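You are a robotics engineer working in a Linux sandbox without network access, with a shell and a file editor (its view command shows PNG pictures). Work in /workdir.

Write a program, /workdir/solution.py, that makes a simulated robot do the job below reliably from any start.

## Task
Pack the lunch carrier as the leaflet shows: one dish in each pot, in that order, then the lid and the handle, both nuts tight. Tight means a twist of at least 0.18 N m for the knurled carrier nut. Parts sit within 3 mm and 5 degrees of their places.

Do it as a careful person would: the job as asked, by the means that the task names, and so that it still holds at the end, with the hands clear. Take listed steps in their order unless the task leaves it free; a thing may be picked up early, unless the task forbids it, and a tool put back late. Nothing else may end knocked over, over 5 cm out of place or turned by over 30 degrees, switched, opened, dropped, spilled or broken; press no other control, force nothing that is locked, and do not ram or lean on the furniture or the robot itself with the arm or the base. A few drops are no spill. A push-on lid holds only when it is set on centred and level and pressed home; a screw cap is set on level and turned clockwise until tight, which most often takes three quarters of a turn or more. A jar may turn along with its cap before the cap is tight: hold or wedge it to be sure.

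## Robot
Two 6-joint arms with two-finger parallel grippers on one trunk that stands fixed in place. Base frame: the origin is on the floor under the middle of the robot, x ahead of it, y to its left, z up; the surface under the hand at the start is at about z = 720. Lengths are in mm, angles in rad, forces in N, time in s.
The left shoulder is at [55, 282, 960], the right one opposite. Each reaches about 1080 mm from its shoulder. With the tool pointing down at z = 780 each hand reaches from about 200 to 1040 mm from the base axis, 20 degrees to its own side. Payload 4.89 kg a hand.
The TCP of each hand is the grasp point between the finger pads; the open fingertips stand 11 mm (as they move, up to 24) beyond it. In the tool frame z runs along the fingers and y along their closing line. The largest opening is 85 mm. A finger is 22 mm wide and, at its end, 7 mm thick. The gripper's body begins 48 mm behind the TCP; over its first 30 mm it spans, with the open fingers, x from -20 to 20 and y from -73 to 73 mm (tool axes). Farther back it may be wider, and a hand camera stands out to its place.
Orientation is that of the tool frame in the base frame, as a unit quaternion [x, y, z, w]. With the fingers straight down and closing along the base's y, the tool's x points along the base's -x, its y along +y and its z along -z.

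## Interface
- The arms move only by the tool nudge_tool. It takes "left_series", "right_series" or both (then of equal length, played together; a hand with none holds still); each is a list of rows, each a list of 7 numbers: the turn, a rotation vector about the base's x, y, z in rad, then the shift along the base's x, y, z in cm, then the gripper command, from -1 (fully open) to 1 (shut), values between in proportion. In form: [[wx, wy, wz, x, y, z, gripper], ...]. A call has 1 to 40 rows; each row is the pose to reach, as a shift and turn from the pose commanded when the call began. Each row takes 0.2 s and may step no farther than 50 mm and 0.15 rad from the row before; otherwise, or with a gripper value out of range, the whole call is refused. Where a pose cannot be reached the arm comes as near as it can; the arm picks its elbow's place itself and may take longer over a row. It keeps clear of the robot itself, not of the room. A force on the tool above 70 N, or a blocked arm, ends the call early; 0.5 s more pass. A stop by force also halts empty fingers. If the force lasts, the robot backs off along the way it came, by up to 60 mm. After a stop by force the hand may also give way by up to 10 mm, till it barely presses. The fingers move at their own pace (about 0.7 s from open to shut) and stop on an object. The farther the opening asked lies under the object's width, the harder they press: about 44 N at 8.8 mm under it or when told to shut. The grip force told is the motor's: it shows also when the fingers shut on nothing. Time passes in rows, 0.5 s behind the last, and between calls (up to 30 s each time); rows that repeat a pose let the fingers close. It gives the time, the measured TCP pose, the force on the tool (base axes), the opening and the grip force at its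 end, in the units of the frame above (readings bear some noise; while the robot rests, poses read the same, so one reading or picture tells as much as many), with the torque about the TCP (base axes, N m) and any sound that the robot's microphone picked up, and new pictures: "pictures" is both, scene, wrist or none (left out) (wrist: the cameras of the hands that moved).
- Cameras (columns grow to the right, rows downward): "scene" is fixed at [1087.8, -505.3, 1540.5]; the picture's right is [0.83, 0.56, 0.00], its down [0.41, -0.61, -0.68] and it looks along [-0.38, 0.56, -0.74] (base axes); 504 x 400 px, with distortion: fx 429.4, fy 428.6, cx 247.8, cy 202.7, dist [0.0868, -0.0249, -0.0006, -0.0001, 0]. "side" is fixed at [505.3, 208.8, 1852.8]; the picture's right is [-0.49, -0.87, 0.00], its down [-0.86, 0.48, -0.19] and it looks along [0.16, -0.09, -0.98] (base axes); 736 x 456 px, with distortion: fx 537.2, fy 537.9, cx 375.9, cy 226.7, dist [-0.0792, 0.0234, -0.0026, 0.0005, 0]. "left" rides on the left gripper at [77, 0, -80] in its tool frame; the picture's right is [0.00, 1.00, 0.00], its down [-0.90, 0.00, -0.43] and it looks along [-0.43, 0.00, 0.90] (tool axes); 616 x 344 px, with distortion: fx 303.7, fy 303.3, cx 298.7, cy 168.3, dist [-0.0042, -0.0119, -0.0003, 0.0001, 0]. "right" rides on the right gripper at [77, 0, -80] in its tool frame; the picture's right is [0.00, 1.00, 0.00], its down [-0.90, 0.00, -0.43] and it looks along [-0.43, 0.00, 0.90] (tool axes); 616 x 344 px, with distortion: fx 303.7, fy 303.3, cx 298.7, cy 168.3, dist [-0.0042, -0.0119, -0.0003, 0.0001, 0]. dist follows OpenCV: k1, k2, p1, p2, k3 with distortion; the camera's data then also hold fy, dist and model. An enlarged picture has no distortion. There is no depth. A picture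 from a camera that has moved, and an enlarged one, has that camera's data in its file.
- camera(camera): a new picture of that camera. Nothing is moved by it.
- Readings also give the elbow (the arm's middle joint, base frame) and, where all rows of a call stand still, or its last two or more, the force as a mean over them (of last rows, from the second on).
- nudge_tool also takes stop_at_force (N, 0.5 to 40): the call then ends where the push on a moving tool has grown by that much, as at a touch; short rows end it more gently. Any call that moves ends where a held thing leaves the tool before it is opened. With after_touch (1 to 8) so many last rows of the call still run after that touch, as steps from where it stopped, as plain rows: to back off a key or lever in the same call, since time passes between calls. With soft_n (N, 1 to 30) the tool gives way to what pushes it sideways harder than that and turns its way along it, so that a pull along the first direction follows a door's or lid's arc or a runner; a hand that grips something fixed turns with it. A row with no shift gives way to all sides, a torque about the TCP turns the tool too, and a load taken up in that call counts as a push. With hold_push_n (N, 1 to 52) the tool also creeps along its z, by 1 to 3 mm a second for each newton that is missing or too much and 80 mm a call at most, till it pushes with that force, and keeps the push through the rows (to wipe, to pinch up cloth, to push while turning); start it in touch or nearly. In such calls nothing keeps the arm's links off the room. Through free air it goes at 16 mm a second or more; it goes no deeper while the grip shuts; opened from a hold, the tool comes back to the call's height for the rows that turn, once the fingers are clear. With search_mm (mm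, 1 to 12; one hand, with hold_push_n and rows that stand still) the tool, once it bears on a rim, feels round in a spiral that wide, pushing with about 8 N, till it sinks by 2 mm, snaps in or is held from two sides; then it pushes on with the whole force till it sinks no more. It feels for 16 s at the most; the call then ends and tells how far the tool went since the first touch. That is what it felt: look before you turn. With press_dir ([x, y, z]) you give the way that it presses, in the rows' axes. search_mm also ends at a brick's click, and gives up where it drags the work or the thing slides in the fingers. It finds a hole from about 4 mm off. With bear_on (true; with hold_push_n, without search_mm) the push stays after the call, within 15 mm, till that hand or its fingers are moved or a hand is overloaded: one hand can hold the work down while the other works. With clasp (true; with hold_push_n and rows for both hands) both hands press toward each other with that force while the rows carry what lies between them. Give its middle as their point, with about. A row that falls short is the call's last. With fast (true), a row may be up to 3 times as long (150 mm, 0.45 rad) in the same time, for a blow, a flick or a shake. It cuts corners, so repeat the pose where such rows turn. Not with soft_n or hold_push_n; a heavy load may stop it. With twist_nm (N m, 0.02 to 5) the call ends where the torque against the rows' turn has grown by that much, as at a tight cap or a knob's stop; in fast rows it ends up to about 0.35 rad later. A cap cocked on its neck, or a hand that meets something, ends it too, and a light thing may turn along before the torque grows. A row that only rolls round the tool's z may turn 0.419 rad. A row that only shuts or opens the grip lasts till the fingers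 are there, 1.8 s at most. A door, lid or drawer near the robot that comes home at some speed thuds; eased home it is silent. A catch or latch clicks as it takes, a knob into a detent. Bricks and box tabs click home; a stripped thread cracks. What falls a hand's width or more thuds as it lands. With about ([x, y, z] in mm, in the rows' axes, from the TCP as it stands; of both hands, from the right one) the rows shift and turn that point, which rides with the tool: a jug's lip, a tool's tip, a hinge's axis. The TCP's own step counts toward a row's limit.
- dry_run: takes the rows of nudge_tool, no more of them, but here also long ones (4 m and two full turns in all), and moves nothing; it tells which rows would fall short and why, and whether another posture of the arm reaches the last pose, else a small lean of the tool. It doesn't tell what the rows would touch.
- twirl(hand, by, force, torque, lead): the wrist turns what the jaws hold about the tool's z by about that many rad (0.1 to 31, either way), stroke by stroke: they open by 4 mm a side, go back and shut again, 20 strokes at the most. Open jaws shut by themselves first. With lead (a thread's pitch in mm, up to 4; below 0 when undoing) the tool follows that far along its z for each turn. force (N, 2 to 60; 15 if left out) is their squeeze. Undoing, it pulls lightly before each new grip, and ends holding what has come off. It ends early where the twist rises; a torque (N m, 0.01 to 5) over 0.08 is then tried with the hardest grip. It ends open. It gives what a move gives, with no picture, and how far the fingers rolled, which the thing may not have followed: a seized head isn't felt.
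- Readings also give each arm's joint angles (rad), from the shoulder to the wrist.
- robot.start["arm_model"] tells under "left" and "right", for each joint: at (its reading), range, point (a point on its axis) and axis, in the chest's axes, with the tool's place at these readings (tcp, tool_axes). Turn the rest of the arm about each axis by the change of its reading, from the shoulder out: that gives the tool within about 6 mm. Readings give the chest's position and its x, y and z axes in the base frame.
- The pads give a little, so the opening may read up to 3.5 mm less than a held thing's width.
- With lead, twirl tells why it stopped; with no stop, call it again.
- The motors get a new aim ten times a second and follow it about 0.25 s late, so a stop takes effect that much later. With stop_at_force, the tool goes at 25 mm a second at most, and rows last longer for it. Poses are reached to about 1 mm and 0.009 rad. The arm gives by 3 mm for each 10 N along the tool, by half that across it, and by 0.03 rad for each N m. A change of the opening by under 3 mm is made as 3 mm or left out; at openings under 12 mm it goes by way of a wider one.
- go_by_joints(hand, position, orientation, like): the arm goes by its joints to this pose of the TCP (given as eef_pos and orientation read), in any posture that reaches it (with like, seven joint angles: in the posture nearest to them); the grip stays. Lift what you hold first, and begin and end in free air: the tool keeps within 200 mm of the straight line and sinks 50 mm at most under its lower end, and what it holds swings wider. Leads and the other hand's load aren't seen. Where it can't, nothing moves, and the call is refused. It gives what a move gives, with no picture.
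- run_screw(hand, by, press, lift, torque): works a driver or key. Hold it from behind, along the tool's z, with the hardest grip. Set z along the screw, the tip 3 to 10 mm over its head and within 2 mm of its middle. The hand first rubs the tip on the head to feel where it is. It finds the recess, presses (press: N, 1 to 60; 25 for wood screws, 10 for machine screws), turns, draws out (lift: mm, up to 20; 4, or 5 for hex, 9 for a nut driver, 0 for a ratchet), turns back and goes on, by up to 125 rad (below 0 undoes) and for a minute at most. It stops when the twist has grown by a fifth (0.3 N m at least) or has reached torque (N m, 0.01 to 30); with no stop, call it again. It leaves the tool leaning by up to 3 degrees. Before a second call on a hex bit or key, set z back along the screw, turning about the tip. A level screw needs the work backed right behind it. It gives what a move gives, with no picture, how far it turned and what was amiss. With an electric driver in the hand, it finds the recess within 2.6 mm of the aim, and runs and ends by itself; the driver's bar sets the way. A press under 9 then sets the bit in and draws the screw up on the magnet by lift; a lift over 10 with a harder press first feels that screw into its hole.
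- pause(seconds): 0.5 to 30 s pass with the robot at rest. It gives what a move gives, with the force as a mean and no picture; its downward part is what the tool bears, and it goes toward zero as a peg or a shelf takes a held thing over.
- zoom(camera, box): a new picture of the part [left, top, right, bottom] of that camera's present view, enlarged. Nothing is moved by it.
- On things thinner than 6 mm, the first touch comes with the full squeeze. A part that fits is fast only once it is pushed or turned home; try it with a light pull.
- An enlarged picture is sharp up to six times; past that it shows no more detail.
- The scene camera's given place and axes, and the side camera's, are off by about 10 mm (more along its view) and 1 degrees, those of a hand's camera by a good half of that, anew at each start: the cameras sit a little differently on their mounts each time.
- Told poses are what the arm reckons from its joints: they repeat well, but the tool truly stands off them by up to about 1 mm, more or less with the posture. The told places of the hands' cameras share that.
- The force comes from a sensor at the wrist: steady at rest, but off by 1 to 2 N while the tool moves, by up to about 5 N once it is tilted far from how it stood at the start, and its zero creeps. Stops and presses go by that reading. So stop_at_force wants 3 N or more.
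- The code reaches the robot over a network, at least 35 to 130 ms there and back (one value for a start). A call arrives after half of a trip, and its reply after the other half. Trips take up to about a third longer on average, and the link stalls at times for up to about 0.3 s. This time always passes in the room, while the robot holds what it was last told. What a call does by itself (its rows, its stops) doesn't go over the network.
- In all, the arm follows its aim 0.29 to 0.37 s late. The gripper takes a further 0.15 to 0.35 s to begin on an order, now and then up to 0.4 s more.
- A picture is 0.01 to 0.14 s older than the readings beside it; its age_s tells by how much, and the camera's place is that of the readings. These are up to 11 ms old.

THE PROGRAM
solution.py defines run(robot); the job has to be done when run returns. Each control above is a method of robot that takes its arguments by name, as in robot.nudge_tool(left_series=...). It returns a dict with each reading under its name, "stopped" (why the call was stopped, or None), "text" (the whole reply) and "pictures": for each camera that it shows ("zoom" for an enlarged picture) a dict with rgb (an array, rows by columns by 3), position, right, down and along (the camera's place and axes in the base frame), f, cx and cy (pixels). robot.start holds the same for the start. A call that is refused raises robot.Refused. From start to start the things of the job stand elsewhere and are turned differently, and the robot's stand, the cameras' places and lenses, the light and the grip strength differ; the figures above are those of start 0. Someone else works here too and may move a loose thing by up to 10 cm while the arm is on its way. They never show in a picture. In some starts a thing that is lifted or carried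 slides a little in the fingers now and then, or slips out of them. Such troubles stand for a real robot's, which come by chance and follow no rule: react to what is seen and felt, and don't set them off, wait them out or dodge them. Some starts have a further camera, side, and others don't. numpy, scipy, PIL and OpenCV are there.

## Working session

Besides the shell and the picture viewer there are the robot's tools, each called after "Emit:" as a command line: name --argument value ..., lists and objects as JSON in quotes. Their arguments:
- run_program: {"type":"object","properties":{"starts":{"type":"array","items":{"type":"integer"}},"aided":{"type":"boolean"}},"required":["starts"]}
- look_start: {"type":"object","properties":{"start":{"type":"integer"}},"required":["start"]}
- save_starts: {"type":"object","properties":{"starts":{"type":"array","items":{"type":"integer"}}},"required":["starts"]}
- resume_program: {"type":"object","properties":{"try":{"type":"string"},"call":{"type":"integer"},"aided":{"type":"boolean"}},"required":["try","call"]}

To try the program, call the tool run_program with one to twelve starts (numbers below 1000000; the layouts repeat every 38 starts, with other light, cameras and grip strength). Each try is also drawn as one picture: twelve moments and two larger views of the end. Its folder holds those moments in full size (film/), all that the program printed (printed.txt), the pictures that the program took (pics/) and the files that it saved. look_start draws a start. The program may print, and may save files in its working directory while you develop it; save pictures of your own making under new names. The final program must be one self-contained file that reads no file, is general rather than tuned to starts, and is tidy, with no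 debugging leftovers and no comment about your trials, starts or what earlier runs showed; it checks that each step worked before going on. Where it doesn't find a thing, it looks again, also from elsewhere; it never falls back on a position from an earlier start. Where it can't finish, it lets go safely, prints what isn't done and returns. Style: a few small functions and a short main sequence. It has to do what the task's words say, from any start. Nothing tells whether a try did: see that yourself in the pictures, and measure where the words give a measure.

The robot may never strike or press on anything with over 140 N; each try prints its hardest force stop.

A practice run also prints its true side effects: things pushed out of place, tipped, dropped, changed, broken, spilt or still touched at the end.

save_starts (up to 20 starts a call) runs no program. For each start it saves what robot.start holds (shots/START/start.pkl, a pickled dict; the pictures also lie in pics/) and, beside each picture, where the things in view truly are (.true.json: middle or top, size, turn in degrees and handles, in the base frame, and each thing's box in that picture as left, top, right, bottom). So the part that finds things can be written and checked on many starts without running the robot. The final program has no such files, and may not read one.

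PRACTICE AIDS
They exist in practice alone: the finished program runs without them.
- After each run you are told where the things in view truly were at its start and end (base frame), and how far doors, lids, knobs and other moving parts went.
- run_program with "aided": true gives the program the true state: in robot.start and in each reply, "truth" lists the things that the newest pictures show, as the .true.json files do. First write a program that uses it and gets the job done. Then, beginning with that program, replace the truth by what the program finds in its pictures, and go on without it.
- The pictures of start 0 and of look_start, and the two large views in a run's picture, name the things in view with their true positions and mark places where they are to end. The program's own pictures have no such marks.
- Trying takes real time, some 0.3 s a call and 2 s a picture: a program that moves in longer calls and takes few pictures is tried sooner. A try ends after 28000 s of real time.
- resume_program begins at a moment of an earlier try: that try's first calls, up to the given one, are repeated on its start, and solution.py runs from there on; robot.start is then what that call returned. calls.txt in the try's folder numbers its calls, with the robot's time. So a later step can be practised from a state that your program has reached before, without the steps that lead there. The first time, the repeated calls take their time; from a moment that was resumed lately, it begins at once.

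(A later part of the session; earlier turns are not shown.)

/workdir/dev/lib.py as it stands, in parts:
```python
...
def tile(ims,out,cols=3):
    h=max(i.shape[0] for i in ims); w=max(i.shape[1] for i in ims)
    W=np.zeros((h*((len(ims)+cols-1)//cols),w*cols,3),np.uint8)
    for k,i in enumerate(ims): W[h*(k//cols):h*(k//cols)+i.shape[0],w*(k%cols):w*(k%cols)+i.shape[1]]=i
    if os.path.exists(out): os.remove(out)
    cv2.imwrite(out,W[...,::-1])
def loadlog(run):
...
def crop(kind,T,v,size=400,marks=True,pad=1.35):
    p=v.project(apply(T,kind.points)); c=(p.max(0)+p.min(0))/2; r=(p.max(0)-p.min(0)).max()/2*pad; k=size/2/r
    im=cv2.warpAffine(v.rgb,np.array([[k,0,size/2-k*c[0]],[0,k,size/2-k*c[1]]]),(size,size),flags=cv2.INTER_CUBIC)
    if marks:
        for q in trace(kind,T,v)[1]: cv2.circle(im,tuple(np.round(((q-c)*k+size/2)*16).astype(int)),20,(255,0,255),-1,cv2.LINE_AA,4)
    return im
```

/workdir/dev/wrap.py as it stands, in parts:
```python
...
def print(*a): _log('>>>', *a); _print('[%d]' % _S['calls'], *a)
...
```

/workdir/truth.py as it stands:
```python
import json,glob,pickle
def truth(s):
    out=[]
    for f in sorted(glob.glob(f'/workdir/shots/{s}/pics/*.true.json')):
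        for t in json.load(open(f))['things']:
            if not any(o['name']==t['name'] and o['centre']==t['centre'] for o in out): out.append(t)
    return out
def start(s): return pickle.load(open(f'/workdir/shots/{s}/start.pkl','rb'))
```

```bash
cd /workdir/runs; for d in 020_*; do echo "== $d"; grep -h "load \['corn\|load \['pork\|load \['sauce\|load \['flan\|left the tool\|slipped\|missed" $d/log.txt | cut -c1-150; done
```

```text
== 020_start120
== 020_start122
[ 162   256 p60]    stop right stopped in row 5 (right hand): the held thing left the tool; [814.4, -150.8, 757.3] [-0.1, 0.3, 0.2] 52.5 []
[ 168   268 p61]    load ['corn cake 0.71', 'frame 0.93'] w 47.2 4.0 d [-1.17  3.49 -1.12] [-0.  0. -0.] frame d [0.04 0.4 ] |  [-2.7  2.7 -0.6] yaw 0
== 020_start130
[ 167   263 p64]    stop left stopped in row 5 (left hand): the held thing left the tool;  [781.8, -294.9, 754.1] [-0.5, -0.1, 0.4] 52.8 []
[ 168   265 p64]    stop left stopped in row 5 (left hand): the held thing left the tool;  [781.9, -295.0, 753.7] [-0.7, 0.0, 1.2] 50.4 []
[ 210   332 p74]    load ['corn cake 0.85', 'frame 0.97'] w 49.2 3.6 d [-1.72 -0.33 -1.43] [ 0. -0.  0.] frame d [-0.06 -0.53] |  [-0.4  0.7 -1.4] yaw
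[ 287   461 p94]    load ['pork patty 0.98', 'frame 0.89'] w 50.4 3.9 d [-0.16  0.45 -0.12] [ 0. -0.  0.] frame d [ 0.   -0.61] |  [ 0.2  1.2 -0.6] ya
[ 319   517 p103]    stop left stopped in row 5 (left hand): the held thing left the tool;  [694.8, 435.5, 814.0] [-1.3, 0.0, 0.5] 0.0 []
[ 319   517 p103] >>> Trying again: the pot slipped out of the fingers.
[ 388   651 p122]    stop right stopped in row 5 (right hand): the held thing left the tool; [663.9, -309.8, 751.3] [-0.8, -0.6, 1.6] 47.5 []
[ 394   663 p123]    load ['sauce tub 0.88', 'frame 0.85'] w 46.3 14.2 d [ 0.99 -0.06  1.17] [-0.  0. -0.] frame d [0.17 0.23] |  [ 0.4  1.7 -0.6] yaw
[ 465   816 p142]    stop left stopped in row 5 (left hand): the held thing left the tool;  [608.3, -219.4, 751.3] [-2.2, -0.3, -0.4] 50.9 []
[ 471   826 p143]    load ['flan 0.57', 'frame 0.88'] w 46.1 3.2 d [-0.19 -0.16 -0.16] [ 0. -0. -0.] frame d [-0.52 -0.15] |  [-0.4  0.9 -0.4] yaw 0.0
[ 696  1193 p202] >>> Trying again: the fingers missed the nut.
[ 749  1285 p222] >>> Trying again: the fingers missed the nut.
[ 775  1328 p231] >>> Trying again: the fingers missed the nut.
[ 801  1377 p240] >>> Trying again: the fingers missed the nut.
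[ 828  1424 p249] >>> Trying again: the fingers missed the nut.
[ 879  1510 p270] >>> Trying again: the fingers missed the nut.
[ 905  1560 p279] >>> Trying again: the fingers missed the nut.
[ 932  1608 p288] >>> Trying again: the fingers missed the nut.
== 020_start132
== 020_start133
[ 162   248 p59]    load ['corn cake 0.73', 'frame 0.93'] w 48.6 2.5 d [-2.03 -4.42 -1.83] [ 0. -0.  0.] frame d [0.65 0.01] |  [ 2.5 -3.6  0.9] yaw 0
[ 255   384 p87]    load ['pork patty 0.98', 'frame 0.91'] w 50.9 2.5 d [-0.32 -0.59 -0.31] [0. 0. 0.] frame d [ 0.52 -0.08] |  [-0.5 -0.5 -0.7] yaw 0
[ 334   522 p107]    load ['sauce tub 0.95', 'frame 0.87'] w 47.7 3.3 d [-0.07  0.52 -0.12] [-0.  0.  0.] frame d [ 0.92 -0.37] |  [-0.6 -0.4 -1. ] ya
[ 414   654 p127]    load ['flan 0.57', 'frame 0.89'] w 46.4 2.9 d [ 0.27 -0.11  0.34] [-0. -0. -0.] frame d [0.18 0.36] |  [-0.6  0.2  0.4] yaw 0.0 t
== 020_start135
[ 159   255 p58]    stop right stopped in row 5 (right hand): the held thing left the tool; [794.8, -355.9, 758.4] [0.2, 0.6, -0.2] 52.3 []
[ 165   264 p59]    load ['corn cake 0.90', 'frame 0.93'] w 48.8 2.1 d [-2.06 -0.24 -1.61] [-0.  0. -0.] frame d [ 0.15 -0.33] |  [-2.2 -1.   0.1] yaw
[ 244   396 p79]    load ['pork patty 0.98', 'frame 0.89'] w 51.1 2.8 d [-0.32 -0.76 -0.26] [-0.  0. -0.] frame d [ 0.31 -0.25] |  [-0.8 -1.3 -0.5] ya
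[ 322   552 p99]    load ['sauce tub 0.96', 'frame 0.88'] w 47.6 6.3 d [-0.43 -1.11 -0.35] [-0.  0.  0.] frame d [0.03 0.04] |  [-0.3 -1.3 -1. ] yaw 0
[ 401   694 p119]    load ['flan 0.70', 'frame 0.83'] w 47.2 2.3 d [ 0.66 -0.17  0.5 ] [ 0.  0. -0.] frame d [ 0.51 -0.13] |  [-0.1 -0.   0. ] yaw 0.0
== 020_start138
[ 160   241 p59]    load ['corn cake 0.91', 'frame 0.93'] w 49.6 2.2 d [-1.64 -0.78 -1.35] [-0.  0.  0.] frame d [ 0.15 -0.53] |  [-1.1 -2.4 -0.7] yaw
[ 240   382 p79]    load ['pork patty 0.97', 'frame 0.84'] w 51.6 2.3 d [-0.32 -1.35 -0.27] [ 0. -0.  0.] frame d [ 0.05 -0.47] |  [ 0.1 -1.7 -1.7] ya
[ 313   512 p98]    stop right stopped in row 5 (right hand): the held thing left the tool; [917.4, -302.9, 759.2] [-0.3, 0.5, -0.2] 48.0 []
[ 318   520 p99]    load ['sauce tub 0.97', 'frame 0.88'] w 48.4 3.4 d [-0.52 -1.06 -0.5 ] [-0. -0. -0.] frame d [-0.05 -0.16] |  [ 0.5 -2.2 -0.4] yaw
[ 396   676 p119]    load ['flan 0.52', 'frame 0.81'] w 47.6 3.0 d [-0.43 -0.18 -0.42] [-0.  0.  0.] frame d [0.55 0.05] |  [-1.   0.4  1.4] yaw 0.0 t
[ 466   793 p138]    stop left stopped in row 5 (left hand): the held thing left the tool;  [718.2, -7.8, 832.2] [0.1, 0.1, 0.2] 0.0 []
[ 466   793 p138] >>> Trying again: the handle slipped out of the fingers.
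== 020_start139
[ 162   248 p59]    load ['corn cake 0.93', 'frame 0.92'] w 49.5 1.6 d [-1.17 -1.39 -1.08] [-0. -0. -0.] frame d [-0.05  0.22] |  [ 0.4 -1.4 -0.3] yaw
== 020_start145
[ 113   166 p48] >>> Trying again: the fingers missed the pot.
[ 221   358 p83]    load ['corn cake 0.95', 'frame 0.95'] w 49.2 2.1 d [-1.15 -0.13 -0.94] [ 0. -0. -0.] frame d [0.09 0.78] |  [-1.4 -0.7  0.3] yaw 0
[ 294   481 p102]    stop right stopped in row 5 (right hand): the held thing left the tool; [722.1, -344.5, 758.3] [-0.2, 0.8, 0.7] 51.2 []
[ 296   485 p102] >>> Trying again: the pork patty slipped out of the fingers.
== 020_start146
[ 160   267 p58]    stop right stopped in row 5 (right hand): the held thing left the tool; [809.4, -221.6, 794.9] [0.1, 0.7, 0.2] 48.4 []
[ 160   267 p58] >>> Trying again: the corn cake slipped out of the fingers.
[ 190   313 p67]    stop right stopped in row 3 (right hand): the held thing left the tool; [809.1, -221.5, 753.6] [-0.4, 0.6, 1.8] 52.7 []
[ 195   321 p68]    load ['corn cake 0.81', 'frame 0.95'] w 49.9 2.3 d [-0.68 -0.37 -0.6 ] [0. 0. 0.] frame d [-0.    0.46] |  [ 0.3 -1.4  0.2] yaw 0.
[ 274   456 p88]    load ['pork patty 0.96', 'frame 0.87'] w 51.1 2.3 d [-0.05 -0.17 -0.04] [ 0. -0.  0.] frame d [-0.28 -0.03] |  [ 1.6 -1.5 -1.4] ya
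[ 348   586 p107]    stop right stopped in row 5 (right hand): the held thing left the tool; [655.0, -301.2, 758.4] [-0.5, 0.3, 1.2] 48.4 []
[ 354   596 p108]    load ['sauce tub 0.79', 'frame 0.87'] w 46.8 10.4 d [-0.26 -0.06 -0.22] [-0.  0.  0.] frame d [-0.01  0.02] |  [ 1.4 -1.1 -1.3] y
[ 433   742 p128]    load ['flan 0.62', 'frame 0.80'] w 47.1 2.6 d [ 0.35 -0.03  0.31] [-0.  0.  0.] frame d [0.05 0.78] |  [ 1.7 -1.  -0.6] yaw 0.0 t
[ 545   923 p159]    stop right stopped in row 6 (right hand): the held thing left the tool; [928.3, -192.5, 985.4] [0.6, 0.6, 0.5] 22.0 ['heard: thud
[ 545   923 p159] >>> Trying again: the nut slipped out of the fingers.
[ 693  1147 p227]    stop right stopped in row 5 (right hand): the held thing left the tool; [812.7, -74.1, 933.6] [1.4, 1.4, -0.8] 23.6 []
[ 693  1147 p227] >>> Trying again: the nut slipped out of the fingers.
== 020_start147
[ 152   238 p64] >>> Trying again: the fingers missed the pot.
== 020_start149
[ 162   263 p59]    load ['corn cake 0.82', 'frame 0.95'] w 48.8 2.7 d [-0.43  2.77 -0.31] [ 0. -0. -0.] frame d [0.21 0.38] |  [-2.5  1.7 -0.4] yaw 0
[ 236   396 p78]    stop right stopped in row 5 (right hand): the held thing left the tool; [846.3, -371.3, 758.6] [0.2, -0.4, 0.9] 50.8 []
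[ 237   398 p78]    stop right stopped in row 5 (right hand): the held thing left the tool; [846.1, -371.3, 758.0] [0.1, 0.2, 0.5] 48.0 []
[ 237   398 p78] >>> Trying again: the fingers missed the pork patty.
```

```bash
cd /workdir/dev; cat > t23.py <<'E'
from lib import *
ims=[]
for run,ns in (('020_start149',(229,250,280)),('020_start145',(287,309,321))):
    L=loadlog(run)
    for n in ns:
        e=[e for e in L if e['n']==n and e['kind']=='pork patty'][-1]; v=e['get']()[-1]
        T=[e for e in L if e['n']==ns[0] and e['kind']=='pork patty'][-1]['T']
        ims.append(crop(e['K'],T,v,420,pad=1.6)); print(e['t'])
tile(ims,'/tmp/a.png',3)
E
python t23.py; sed -n 226,240p ../runs/020_start149/calls.txt
```

```text
{'name': 'pork patty', 'centre': [848.0, -372.0, 745.0], 'size': [54.0, 54.0, 22.0], 'yaw': -143.0, 'tilt': 0, 'foot_top_z': [734.0, 756.0]}
{'name': 'pork patty', 'centre': [848.0, -371.0, 745.0], 'size': [54.0, 54.0, 22.0], 'yaw': -142.0, 'tilt': 0, 'foot_top_z': [734.0, 756.0]}
{'name': 'pork patty', 'centre': [848.0, -371.0, 745.0], 'size': [54.0, 54.0, 22.0], 'yaw': -142.0, 'tilt': 0, 'foot_top_z': [734.0, 756.0]}
{'name': 'pork patty', 'centre': [721.0, -345.0, 745.0], 'size': [54.0, 54.0, 22.0], 'yaw': -146.0, 'tilt': 0, 'foot_top_z': [734.0, 756.0]}
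{'name': 'pork patty', 'centre': [721.0, -344.0, 745.0], 'size': [54.0, 54.0, 22.0], 'yaw': -146.0, 'tilt': 0, 'foot_top_z': [734.0, 756.0]}
{'name': 'pork patty', 'centre': [721.0, -344.0, 745.0], 'size': [54.0, 54.0, 22.0], 'yaw': -146.0, 'tilt': 0, 'foot_top_z': [734.0, 756.0]}
226 378.6 s nudge_tool
227 380.1 s nudge_tool
228 381.8 s nudge_tool
229 382.0 s zoom
230 383.1 s nudge_tool
231 386.2 s nudge_tool
232 388.4 s nudge_tool
233 390.1 s nudge_tool
234 391.8 s nudge_tool
235 393.5 s nudge_tool
236 395.5 s nudge_tool
237 397.5 s nudge_tool
238 399.0 s nudge_tool
239 401.1 s nudge_tool
240 402.9 s nudge_tool
```

View /tmp/a.png

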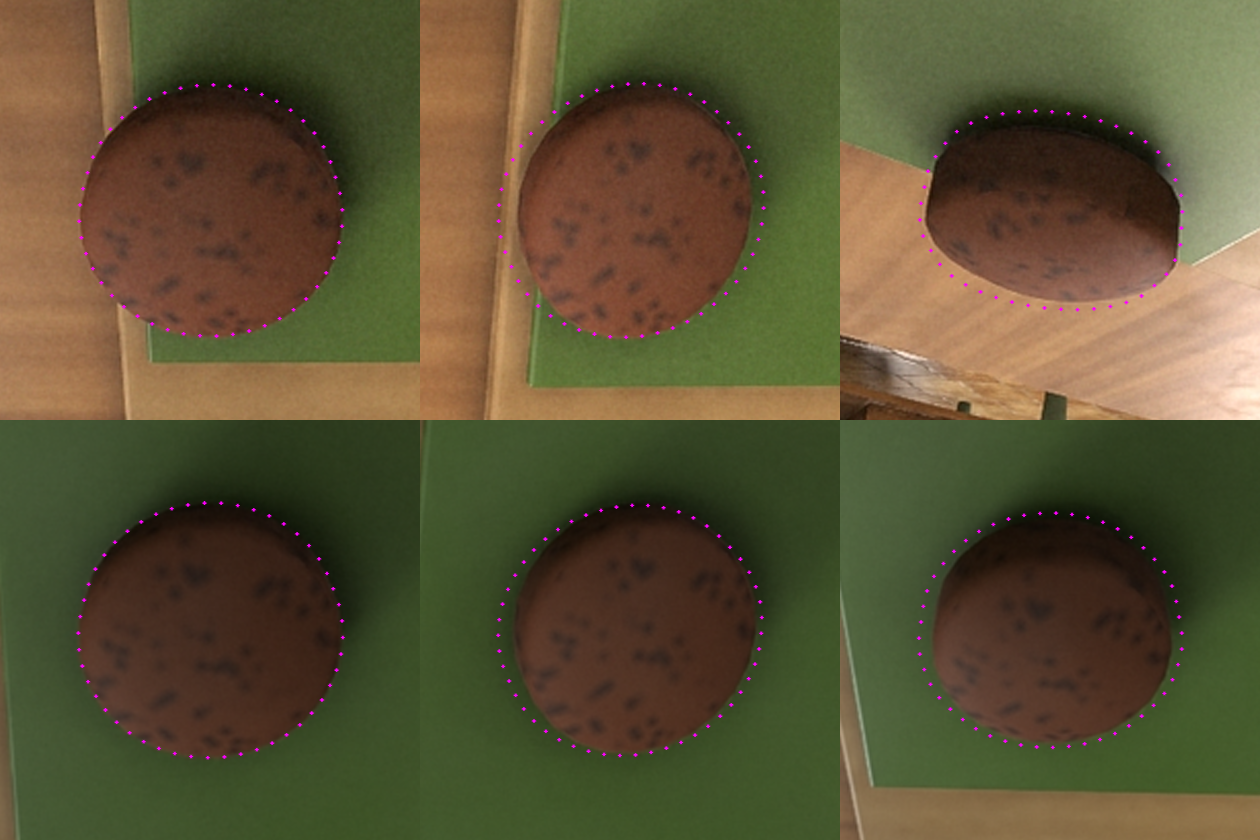

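```bash
cd /workdir && wc -l src/*.py && cat src/a_shapes.py
```

```text
  289 src/a_shapes.py
  258 src/b_sight.py
  159 src/c_hand.py
  381 src/d_job.py
  144 src/e_nuts.py
   24 src/f_main.py
 1255 total
"""Packs the lunch carrier: four pots with a dish in each, the lid, the handle and two nuts.

The parts are found by colour and measured by fitting their shapes to the edges in the hand
cameras' pictures. Lengths are in mm and angles in rad; a pose is a 4 x 4 matrix.
"""
import math
from dataclasses import dataclass, replace
from functools import lru_cache
from itertools import islice

import cv2
import numpy as np
from numpy.linalg import inv, norm
from scipy.optimize import least_squares
from scipy.spatial.transform import Rotation

X, Y, Z = np.eye(3)


class Trouble(Exception):
    """A step did not work, and may be tried again."""


class GiveUp(Exception):
    """The job cannot be finished."""


# ---------------------------------------------------------------- geometry

def pose(place=(0, 0, 0), turn=(0, 0, 0)):
    T = np.eye(4)
    T[:3, :3] = Rotation.from_rotvec(turn).as_matrix()
    T[:3, 3] = place
    return T


def turned(angle, axis=Z):
    return pose(turn=angle * axis)


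def apply(T, points):
    return np.asarray(points, float) @ np.swapaxes(T[..., :3, :3], -1, -2) + (
        T[:3, 3] if T.ndim == 2 else T[:, None, :3, 3])


def unit(v):
    return v / np.maximum(norm(v, axis=-1, keepdims=True), 1e-9)


def rotvec(T):
    return Rotation.from_matrix(T[:3, :3]).as_rotvec()


def swing(a, b):
    """The shortest turn from direction a to direction b."""
    return unit(np.cross(a, b)) * math.acos(np.clip(a @ b, -1, 1))


def tilt(T):
    return math.acos(np.clip(T[2, 2], -1, 1))


def heading(T):
    return math.atan2(T[1, 0] - T[0, 1], T[0, 0] + T[1, 1])


def levelled(T, pivot):
    """T turned level about this point of its own."""
    return pose(apply(T, pivot), swing(T[:3, 2], Z)) @ pose(turn=rotvec(T)) @ pose(-pivot)


def raised(T, height):
    return pose(height * Z) @ T


def distance(a, b):
    return norm(a[:3, 3] - b[:3, 3])


def around(count):
    return (np.arange(count) - count // 2) * math.tau / count


def circle(radius, z, count=64):
    a = around(count)
    return np.column_stack([radius * np.cos(a), radius * np.sin(a), np.full(count, z)])


@dataclass(eq=False)
class Piece:
    """A convex body of revolution, perhaps with a bore."""
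    profile: list       # (radius, height) pairs
    T: np.ndarray = None
    bore: float = -1
    rings: list = ()    # (radius, height) of the circles that show on its top
    outline: float = 0  # how far its outline can be trusted to show: polished flanks mirror the table
    weight: float = 1   # of its edges in a fit

    def __post_init__(self):
        self.T = pose() if self.T is None else self.T
        radii, heights = zip(*self.profile)
        self.tube = np.r_[inv(self.T).ravel(), self.bore, max(radii), min(heights), max(heights)]
        self.skin = apply(self.T, np.vstack([circle(r, z) for r, z in self.profile]))
        self.loops = [apply(self.T, circle(r, z)) for r, z in self.rings]


def rod(start, end, radius, **more):
    line = np.subtract(end, start)
    return Piece([(radius, 0), (radius, norm(line))], pose(start, swing(Z, unit(line))), **more)


def tubes(pieces, T):
    """The pieces at pose T as plain tubes, one a row: base-to-tube matrix, radii and heights."""
    rows = np.array([piece.tube for piece in pieces])
    rows[:, :16] = (rows[:, :16].reshape(-1, 4, 4) @ inv(T)).reshape(-1, 16)
    return rows


def blocked(solids, eye, points):
    """For each tube and point, whether the tube stands between the point and the eye."""
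    frames, (bore, radius, low, high) = solids[:, :16].reshape(-1, 4, 4), solids[:, 16:].T[..., None]
    a = apply(frames, points)
    d = apply(frames, [eye]) - a + 1e-9
    first, last = np.clip(np.sort([(low + 0.3 - a[..., 2]) / d[..., 2],
                                   (high - 0.3 - a[..., 2]) / d[..., 2]], axis=0), 0, 1)
    aa, ad, dd = (p[..., 0] * q[..., 0] + p[..., 1] * q[..., 1] for p, q in ((a, a), (a, d), (d, d)))
    r0, r1, least = (np.sqrt(abs(aa + 2 * t * ad + t * t * dd))
                     for t in (first, last, np.clip(-ad / dd, first, last)))
    return (last > first) & (least < radius - 0.3) & (np.maximum(r0, r1) > bore + 0.3)


def clearance(solids, points):
    """The least distance from any of the points to any of the tubes."""
    frames, (bore, radius, low, high) = solids[:, :16].reshape(-1, 4, 4), solids[:, 16:].T[..., None]
    a = apply(frames, points)
    r, z = np.hypot(a[..., 0], a[..., 1]), a[..., 2]
    return np.maximum(np.maximum(r - radius, bore - r), np.maximum(low - z, z - high)).min(initial=99)


# ---------------------------------------------------------------- the parts

BOARD = 730                     # about the height of what the parts stand on
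DOWN = turned(math.pi, Y)       # fingers straight down, the camera on the robot's side
ROD_X, ROD_TOP = 68, 171.5      # the frame's rods; each part's x runs through its two ears
POT_SEAT, POT_STEP, POT_FLOOR, LID_SEAT, HANDLE_SEAT = 6, 34, 6, 142, 150
NUT_START, NUT_SEAT, NUT_PITCH = 160, 153.5, 1.0


def fingertip(width):
    """How far the fingertips stand beyond the TCP at this opening."""
    return 24 - 57.15 * (0.9948 - math.sqrt(1 - (width / 114.3 - 0.102) ** 2))


@dataclass
class Grip:
    width: float        # of what is between the fingers
    squeeze: float      # the opening to ask for
    wide: float         # the opening to come with
    loose: float        # the opening to let go with
    point: tuple        # where the pads meet the part
    bite: float         # how far the fingertips reach past that point
    ways: list          # turns of the whole grasp: (about the part's axis, of the hand, lean, its axis)

    def pose(self, swivel, spin, lean, axis):
        """The tool's pose in the part's frame."""
        rise = 5 * abs(math.sin(lean))      # keeps the corner of a leaning finger off the table
        return (turned(swivel) @ pose(self.point + (rise if abs(lean) < 2 else -2 - rise) * Z) @ turned(spin)
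                @ turned(lean, axis) @ DOWN @ pose((self.bite - fingertip(self.width)) * Z))


@dataclass(eq=False)
class Kind:
    name: str
    pieces: list        # its origin is the middle of its foot
    colour: tuple       # log red/green, log blue/green and log brightness, against the wood
    patch: tuple        # radius and height of the patch that has this colour
    grip: Grip
    spins: int          # in how many ways, turned about its axis, it may be taken and put down
    entry: float = None     # the height at which a rod enters it
    shading: float = 1      # how much brightness counts in its edges, beside colour

    def __post_init__(self):
        self.points = np.vstack([piece.skin[::4] for piece in self.pieces])
        self.middle = Z * self.points[:, 2].max() / 2
        self.radius = norm(self.points - self.middle, axis=1).max()
        self.eared = self.spins <= 2


def ears(radius, top, tab):
    return [piece for side in (1, -1) for piece in (
        Piece([(radius, top - 4), (radius, top)], pose(side * ROD_X * X), bore=4, rings=[(radius, top), (4, top)]),
        Piece([(6.5, top - 4), (6.5, top + 1)], pose(side * tab * X)))]


def leaning(most, swivels=(0,), spins=(0,), axis=Y):
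    sizes = 0, 0.1, 0.2, 0.3, 0.45, 0.6, 0.8, 1, 1.3, 1.6, 1.9, 2.2
    leans = sorted({side * lean for lean in sizes for side in (1, -1) if lean <= most})
    return [(swivel, spin, lean, axis) for lean in leans for swivel in swivels for spin in spins]


def dish(name, pieces, colour, width, squeeze, height, bite):
    return Kind(name, pieces, colour, (width / 2 - 1, 20),
                Grip(width, squeeze, width + 16, width + 6, (0, 0, height), bite, leaning(1.0)), 24, shading=0.35)


THREADS = [Piece([(3.05, 150), (3.05, ROD_TOP - 1), (2.2, ROD_TOP)], pose(s * ROD_X * X), outline=1) for s in (1, -1)]
FRAME = Kind('frame', [Piece([(58, 0), (58, 6)], rings=[(58, 6)])] + THREADS + [
    piece for s in (1, -1) for piece in (rod((s * ROD_X, 0, 6), (s * ROD_X, 0, 150), 2.85, outline=1),
                                         Piece([(11, 0), (11, 7)], pose(s * 60 * X)))],
             (-0.2, 0.32, 0.2), (58, 6), None, 1)
POT = Kind('pot', [Piece([(54.05, 35.5), (54.05, 37.4)], bore=50.9, rings=[(54.05, 37.4), (50.9, 37.4)]),
                   Piece([(53.5, 4), (53.5, 35.5)], bore=51, rings=[(54.05, 35.5), (50.9, 35.5)], weight=0.6),
                   Piece([(49, 0), (49, 6)])] + ears(9.5, 30, 59),
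           (-0.18, 0.26, 0.25), (50, 20),
           Grip(5, 0, 30, 16, (0, 52.3, 28), 8, leaning(0.3, (0, 0.2, -0.2), around(2))), 2, entry=26)
LID = Kind('lid', [Piece([(55, 4), (55, 7)], rings=[(55, 6.7)]), Piece([(49, 0), (49, 4)]),
                   Piece([(11, 18), (11, 26.5), (9.5, 28)], outline=0.5), Piece([(7.5, 7), (7.5, 18)])]
           + ears(9.5, 8, 57), (-0.48, 0.84, -0.25), (55, 8),
           Grip(22, 0, 45, 36, (0, 0, 22), 9, leaning(0.45, spins=[math.pi / 2])), 2, entry=4)
HANDLE = Kind('handle', [Piece([(7, -31), (8.75, -20), (8.75, 20), (7, 31)], pose(52.5 * Z, swing(Z, X)), outline=1)] + [
    piece for s in (1, -1) for piece in (rod((s * 35, 0, 15), (s * 35, 0, 52), 2.5),
                                         rod((s * 56, 0, 4), (s * 35, 0, 15), 2.5))] + ears(12, 4, 56),
              (0.5, 0.17, -0.43), (14, 55),
              Grip(17.5, 0, 36, 30, (0, 0, 52.5), 14, leaning(0.45, axis=X)), 2, entry=0)
NUT = Kind('nut', [Piece([(13.5, 7), (13.5, 16)], rings=[(3, 16), (13.5, 16)], outline=0.7),
                   Piece([(6, 0), (6, 7)], outline=0.7)], (0.08, -0.46, -0.3), (13.5, 12),
           Grip(27, 24, 42, 35, (0, 0, 11.5), 4, leaning(2.2)), 24, entry=0, shading=0.6)
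DISHES = [
    dish('corn cake', [Piece([(26, 0), (28, 4.6), (27.8, 15), (25.4, 18.5), (19, 23)], outline=1)],
         (-0.14, 0.05, 0.42), 56, 49.5, 11, 6),
    dish('pork patty', [Piece([(25.2, 0), (27, 4.8), (27, 13.4), (26, 16.2), (23, 20)], outline=1)],
         (0.17, 0.13, -0.35), 54, 51, 11, 6),
    dish('sauce tub', [Piece([(24.5, 17.7), (24.5, 22)], outline=1), Piece([(18.6, 0), (23.4, 17.7)], outline=1)],
         (-0.75, -0.13, -0.08), 49, 47, 18, 12),
    dish('flan', [Piece([(27, 19), (27, 20)], rings=[(27, 20), (23.9, 20)]), Piece([(21, 0), (25.5, 19)])],
         (0.15, -0.5, 0.03), 54, 47, 18, 12)]


class Part:
    """One thing: its pose is kept relative to what carries it, a hand or the frame, if any."""

    def __init__(self, kind):
        self.kind, self.on, self.local = kind, None, None
        self.home = self.seat = None        # where it was picked up, and its place in the frame

    @property
    def known(self):
        return self.local is not None and getattr(self.on, 'known', True)

    @property
    def T(self):
        return self.local if self.on is None else self.on.T @ self.local

    @T.setter
    def T(self, T):
        self.local = T if self.on is None else inv(self.on.T) @ T

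    def rest_on(self, carrier):
        T, self.on = self.T, carrier
        self.T = T

    @property
    def middle(self):
        return apply(self.T, self.kind.middle)

    @property
    def points(self):
        return apply(self.T, self.kind.points)


def solids_of(parts):
    return np.vstack([np.empty((0, 20))] + [tubes(part.kind.pieces, part.T) for part in parts])


@lru_cache(maxsize=None)
def gripper(width):
    """The gripper's pieces and points on their surfaces, in the tool frame."""
    tip, bars = fingertip(width), []
    for side in (1, -1):
        for half, out, back, radius in ((11, 4, 4, 4), (11, 5, 12, 5), (11, 6, 21, 6), (11, 7, 31, 7),
                                        (20, 14, 47, 13)):
            bars.append((np.array([-half, side * (width / 2 + out), tip - back]), 2 * half * X, radius))
        bars.append((np.array([-20, side * (width / 3 + 27), -58]), 40 * X, 18))
    bars += [(np.array([-57, 0, -98]), 157 * X, 25), (-132 * Z, 60 * Z, 38), (-260 * Z, 130 * Z, 46)]
    pieces = [rod(start, start + line, radius) for start, line, radius in bars]
    points = [apply(piece.T, circle(radius, z, max(8, radius)))
              for piece, (_, line, radius) in zip(pieces, bars)
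              for z in np.linspace(0, norm(line), int(norm(line) / max(7, radius / 2)) + 1)]
    return pieces, np.vstack(points)
```

```bash
cd /workdir && cat src/b_sight.py
```

```text
# ---------------------------------------------------------------- seeing

WORK_AREA, CELL = ((460, 1080), (-560, 700)), 3     # where parts are looked for, and how finely
GOOD_MATCH, FAIR_MATCH = 0.6, 0.5


def camera_pose(picture):
    axes = Rotation.from_matrix(np.column_stack([picture[k] for k in ('right', 'down', 'along')]))
    return pose(picture['position'], axes.as_rotvec())


class View:
    """One undistorted picture of a hand camera, as log colour ratios and log brightness."""

    def __init__(self, picture, hand):
        red, green, blue = cv2.split(cv2.GaussianBlur(np.log(picture['rgb'].astype(np.float32) + 12), (0, 0), 1))
        self.colour = cv2.merge([red - green, blue - green, (red + green + blue) / 3])
        self.f, self.centre = picture['f'], np.array([picture['cx'], picture['cy']])
        self.hand, self.told = hand, camera_pose(picture)
        self.hidden_by = self.fingers = tubes(gripper(round(hand.width))[0][:12], hand.T)

    def behind(self, parts):
        """This view, minding what these parts hide."""
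        self.hidden_by = np.vstack([self.fingers, solids_of(parts)])
        return self

    @property
    def eye(self):
        return self.told @ self.hand.mount

    def pixels(self, seen):
        return seen[..., :2] / np.maximum(seen[..., 2:], 1) * self.f + self.centre

    def project(self, points):
        return self.pixels(apply(inv(self.eye), points))

    def contains(self, pixels):
        return np.all((pixels > 3) & (pixels < np.array(self.colour.shape[1::-1]) - 4), axis=-1)

    def sample(self, pixels):
        return cv2.remap(self.colour, pixels.astype(np.float32), None, cv2.INTER_LINEAR,
                         borderMode=cv2.BORDER_REPLICATE)


def contours(kind, M, view):
    """Points on the part's outlines and rings, each with its normal in the picture, weight and piece."""
    eye, found = inv(M)[:3, 3], [np.zeros((0, 7))]
    for index, piece in enumerate(kind.pieces):
        loops = [(ring, 1) for ring in piece.loops if unit(eye - ring[0]) @ piece.T[:3, 2] > 0.15]
        if piece.outline:
            hull = cv2.convexHull(view.pixels(apply(M, piece.skin)).astype(np.float32), returnPoints=False)
            loops.append((piece.skin[hull.ravel()], piece.outline))
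        for loop, weight in loops:
            loop = np.vstack([loop, loop[:1]])
            steps = np.diff(view.pixels(apply(M, loop)), axis=0)
            arc = np.r_[0, np.cumsum(norm(steps, axis=1) + 1e-6)]
            count = int(np.clip(arc[-1] / 8, 18, 64))
            at = (np.arange(count) + 0.5) * arc[-1] / count
            found.append(np.column_stack([np.interp(at, arc, column) for column in loop.T] + [
                unit(steps[np.searchsorted(arc, at) - 1]) @ [[0, -1], [1, 0]],
                np.full(count, weight * piece.weight), np.full(count, index)]))
    return np.vstack(found)


def trace(kind, T, view):
    """The part's edges that this view should show: points, pixels, normals and weights."""
    rows = contours(kind, inv(view.eye) @ T, view)
    points = apply(T, rows[:, :3])
    pixels = view.project(points)
    hidden = blocked(np.vstack([tubes(kind.pieces, T), view.hidden_by]), view.eye[:3, 3], points)
    hidden[rows[:, 6].astype(int), np.arange(len(rows))] = False
    keep = ~hidden.any(axis=0) & view.contains(pixels)
    return rows[keep, :3], pixels[keep], rows[keep, 3:5], rows[keep, 5]


def contrast(kind, step):
    return norm(step * np.float32([1.5, 1.5, kind.shading]), axis=-1)


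def nearest_edges(kind, view, pixels, normals, reach):
    """For each point, the offset along its normal of a strong edge near it, and that edge's strength."""
    s = np.arange(-reach - 1, reach + 1.01, 0.5)
    line = pixels[:, None] + s[:, None] * normals[:, None]
    profile = sum(view.sample(line + k * normals[:, None, ::-1] * [1, -1]) for k in (-2, 0, 2)) / 3
    slope, s = contrast(kind, profile[:, 2:] - profile[:, :-2]), s[2:-2]
    before, here, after = slope[:, :-2], slope[:, 1:-1], slope[:, 2:]
    peaks = np.where((here >= before) & (here > after), here, 0)
    best = np.arange(len(pixels)), np.argmax(np.sqrt(peaks) * np.exp(-(s / reach) ** 2), axis=1)
    bend = np.minimum((before - 2 * here + after)[best], -1e-9)
    return s[best[1]] + np.clip(0.25 * (before - after)[best] / bend, -0.5, 0.5), peaks[best]


def fit(kind, views, T, reaches=(9, 6, 5, 4, 3, 2), free=(1,) * 6, with_mount=False):
    """Moves T, and perhaps the camera's mount, till the part's edges lie on those in the views.

    free tells which turns and shifts of T, in the part's axes, are allowed.
    """
    for reach in reaches:
        stiffness = np.diag(np.where(np.r_[free, [with_mount] * 6], np.tile([40] * 3 + [0.03] * 3, 2), 1e12))
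        pull = np.zeros(12)
        for view in views:
            points, pixels, normals, weights = trace(kind, T, view)
            if len(points) < 6:
                continue
            offsets, strengths = nearest_edges(kind, view, pixels, normals, reach)
            M = inv(view.eye) @ T
            seen = apply(M, points)
            g = np.column_stack([normals, -np.sum(normals * seen[:, :2], 1) / seen[:, 2]]) * view.f / seen[:, 2:]
            h = g @ M[:3, :3]
            J = np.hstack([np.cross(points, h), h, -np.cross(seen, g), -g])
            weights = weights * np.minimum(strengths / 0.08, 1) / (1 + (offsets / (0.35 * reach)) ** 2)
            stiffness += J.T @ (J * weights[:, None])
            pull += J.T @ (weights * offsets)
        step = np.linalg.solve(stiffness, pull)
        T = T @ pose(step[3:6], step[:3])
        if with_mount:
            views[0].hand.mount = views[0].hand.mount @ pose(step[9:], step[6:9])
    return T


def match(kind, views, T, slack=1.6):
    """The share of the part's edges that lie on an edge of the picture, in the worst view."""
    shares = []
    for view in views:
        _, pixels, normals, weights = trace(kind, T, view)
        if len(pixels) < 8:
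            return 0
        offsets, strengths = nearest_edges(kind, view, pixels, normals, 4)
        shares.append(np.average(np.minimum(strengths / 0.04, 1) / (1 + (offsets / slack) ** 4), weights=weights))
    return min(shares)


def polish(kind, views, first, free=(1,) * 6):
    """Shakes a fit loose from neighbouring edges: of many fits from nearby, the sharpest is kept."""
    T, best = first, match(kind, views, first, 1)
    for size in (1, 2.5) * 30:
        turn, shift = (size * np.random.normal(size=6) * free).reshape(2, 3)
        start = T @ turned(heading(inv(T) @ first)) @ pose(shift, turn / kind.radius)
        shaken = fit(kind, views, start, (5 + 2 * size, 5, 3, 2, 2), free)
        score = match(kind, views, shaken, 1)
        if score > best:
            best, T = score, shaken
    return T


def best_shift(kind, T, view, reach):
    """The shift in pixels that lays the part's edges best on those of the picture."""
    _, pixels, normals, _ = trace(kind, T, view)
    if len(pixels) < 6:
        return np.zeros(2)
    some, s = slice(None, None, 1 + len(pixels) // 110), np.arange(-reach, reach + 1, 2.0)
    shifts = np.stack(np.meshgrid(s, s), axis=-1).reshape(-1, 1, 2)
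    outer, inner = (view.sample(shifts + (pixels + k * normals)[some]) for k in (1.5, -1.5))
    return shifts[np.argmax(np.minimum(contrast(kind, outer - inner), 0.25).mean(axis=1)), 0]


def align(kind, views, T, reach=48, with_mount=False):
    """A coarse fit from farther off, by shifting only."""
    middle, mount = apply(T, kind.middle), views[0].hand.mount
    aims = [view.project(middle) + best_shift(kind, T, view, reach) for view in views]

    def misses(p):
        change = pose(p[3:6], p[6:] / 100) if with_mount else np.eye(4)
        return np.concatenate([view.pixels(apply(inv(view.eye @ change), middle + p[:3])) - aim
                               for view, aim in zip(views, aims)] + [p * np.repeat([0.2, 0.2, 2], 3)])

    p = least_squares(misses, np.zeros(9)).x
    if with_mount:
        views[0].hand.mount = mount @ pose(p[3:6], p[6:] / 100)
    return pose(p[:3]) @ T


def best_spin(kind, views, T):
    """T turned about its own axis till the ears or rods lie on edges."""
    def evidence(spun):
        total = 0
        for view in views:
            _, pixels, normals, _ = trace(kind, spun, view)
            line = pixels[:, None] + np.array([-2.5, 2.5])[:, None] * normals[:, None]
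            ends = view.sample(line) if len(line) else np.zeros((1, 2, 3))
            total += np.minimum(contrast(kind, ends[:, 1] - ends[:, 0]), 0.25).mean()
        return total
    return max((T @ turned(a / 2) for a in around(72)), key=evidence)


def postures(kind):
    """The ways in which the part may lie, the likeliest first."""
    if kind in (FRAME, HANDLE):
        return [turned(a / 2) for a in around(48 if kind is HANDLE else 12)]
    tilts = {NUT: [0.3, 0.7, 1.1, 1.57], DISHES[2]: [0.4, 0.9, 1.3]}.get(kind, [0.2, 0.45])
    return [np.eye(4)] + [turned(a) @ turned(lean, X) for lean in tilts for a in around(8)]


def nearest_spin(kind, T, wanted):
    """The pose that looks like T and is turned most like the wanted one."""
    angle = heading(inv(T) @ wanted)
    return T @ turned(round(angle / math.pi) * math.pi if kind.eared else angle)


def settle(kind, views, T):
    """The final fit. What may as well stand level is taken to stand level."""
    T = fit(kind, views, T, (6, 4, 3, 2))
    level = fit(kind, views, levelled(T, kind.middle), (6, 4, 3, 2), (0, 0, 1, 1, 1, 1))
    return level if match(kind, views, level) > match(kind, views, T) - 0.04 else T


def recognise(kind, views, guess, enough=0.85):
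    """The best pose of such a part near the guess, and how well it matches."""
    best = fit(kind, views, guess)
    score = match(kind, views, best)
    for posture in [pose(turn=rotvec(guess))] + postures(kind):
        if score > enough:
            break
        T = fit(kind, views, align(kind, views, pose(apply(guess, kind.middle)) @ posture @ pose(-kind.middle)))
        if kind.eared and kind is not HANDLE:
            T = fit(kind, views, best_spin(kind, views, T))
        share = match(kind, views, T)
        if share > score + 0.01:
            best, score = T, share
    best = settle(kind, views, best)
    return best, match(kind, views, best)


def table_map(view, height, area):
    """The picture laid flat on the plane at this height, and where it shows that plane."""
    grid = np.stack(np.meshgrid(*(np.arange(*span, CELL) for span in area), [height], indexing='ij'), axis=-1)[:, :, 0]
    pixels = view.project(grid)
    hidden = blocked(view.fingers, view.eye[:3, 3], grid[::4, ::4].reshape(-1, 3)).any(axis=0)
    hidden = cv2.resize(hidden.reshape(grid[::4, ::4].shape[:2]).astype(np.float32), grid.shape[1::-1])
    return grid, view.sample(pixels), view.contains(pixels) & (hidden == 0)


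def wood_colour(views):
    maps = [table_map(view, BOARD, ((600, 950), (-300, 450))) for view in views]
    colours = np.vstack([colour[shown] for _, colour, shown in maps])
    return np.median(colours[(colours[:, 0] > 0.05) & (colours[:, 1] < -0.1)], axis=0)


def likeness(kind, colours, view):
    spread = np.array([0.07, 0.1, 0.25]) + 0.2 * np.abs(kind.colour)
    return np.exp(-np.sum(((colours - view.hand.wood - kind.colour) / spread) ** 2, axis=-1) / 2)


def sightings(kind, views, foot):
    """Places where such a part's foot may be, by the colour and size of its patch, the best first."""
    radius, height = kind.patch
    r = norm(np.indices((61, 61)) - 30, axis=0) * CELL / radius
    disc, ring = (np.float32(mask / mask.sum()) for mask in (r < 0.85, (r > 1.2) & (r < 1.5)))
    best = 0
    for view in views:
        grid, colours, shown = table_map(view, foot + height, WORK_AREA)
        best = np.maximum(best, cv2.filter2D(np.float32(likeness(kind, colours, view) * shown), -1, disc - ring))
    while best.max() > 0.04:
        near = norm(grid - grid[np.unravel_index(np.argmax(best), best.shape)], axis=-1) < kind.radius
        yield np.average(grid[near], axis=0, weights=np.maximum(best[near] - best.max() / 2, 0)) - height * Z
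        best[near] = 0
```

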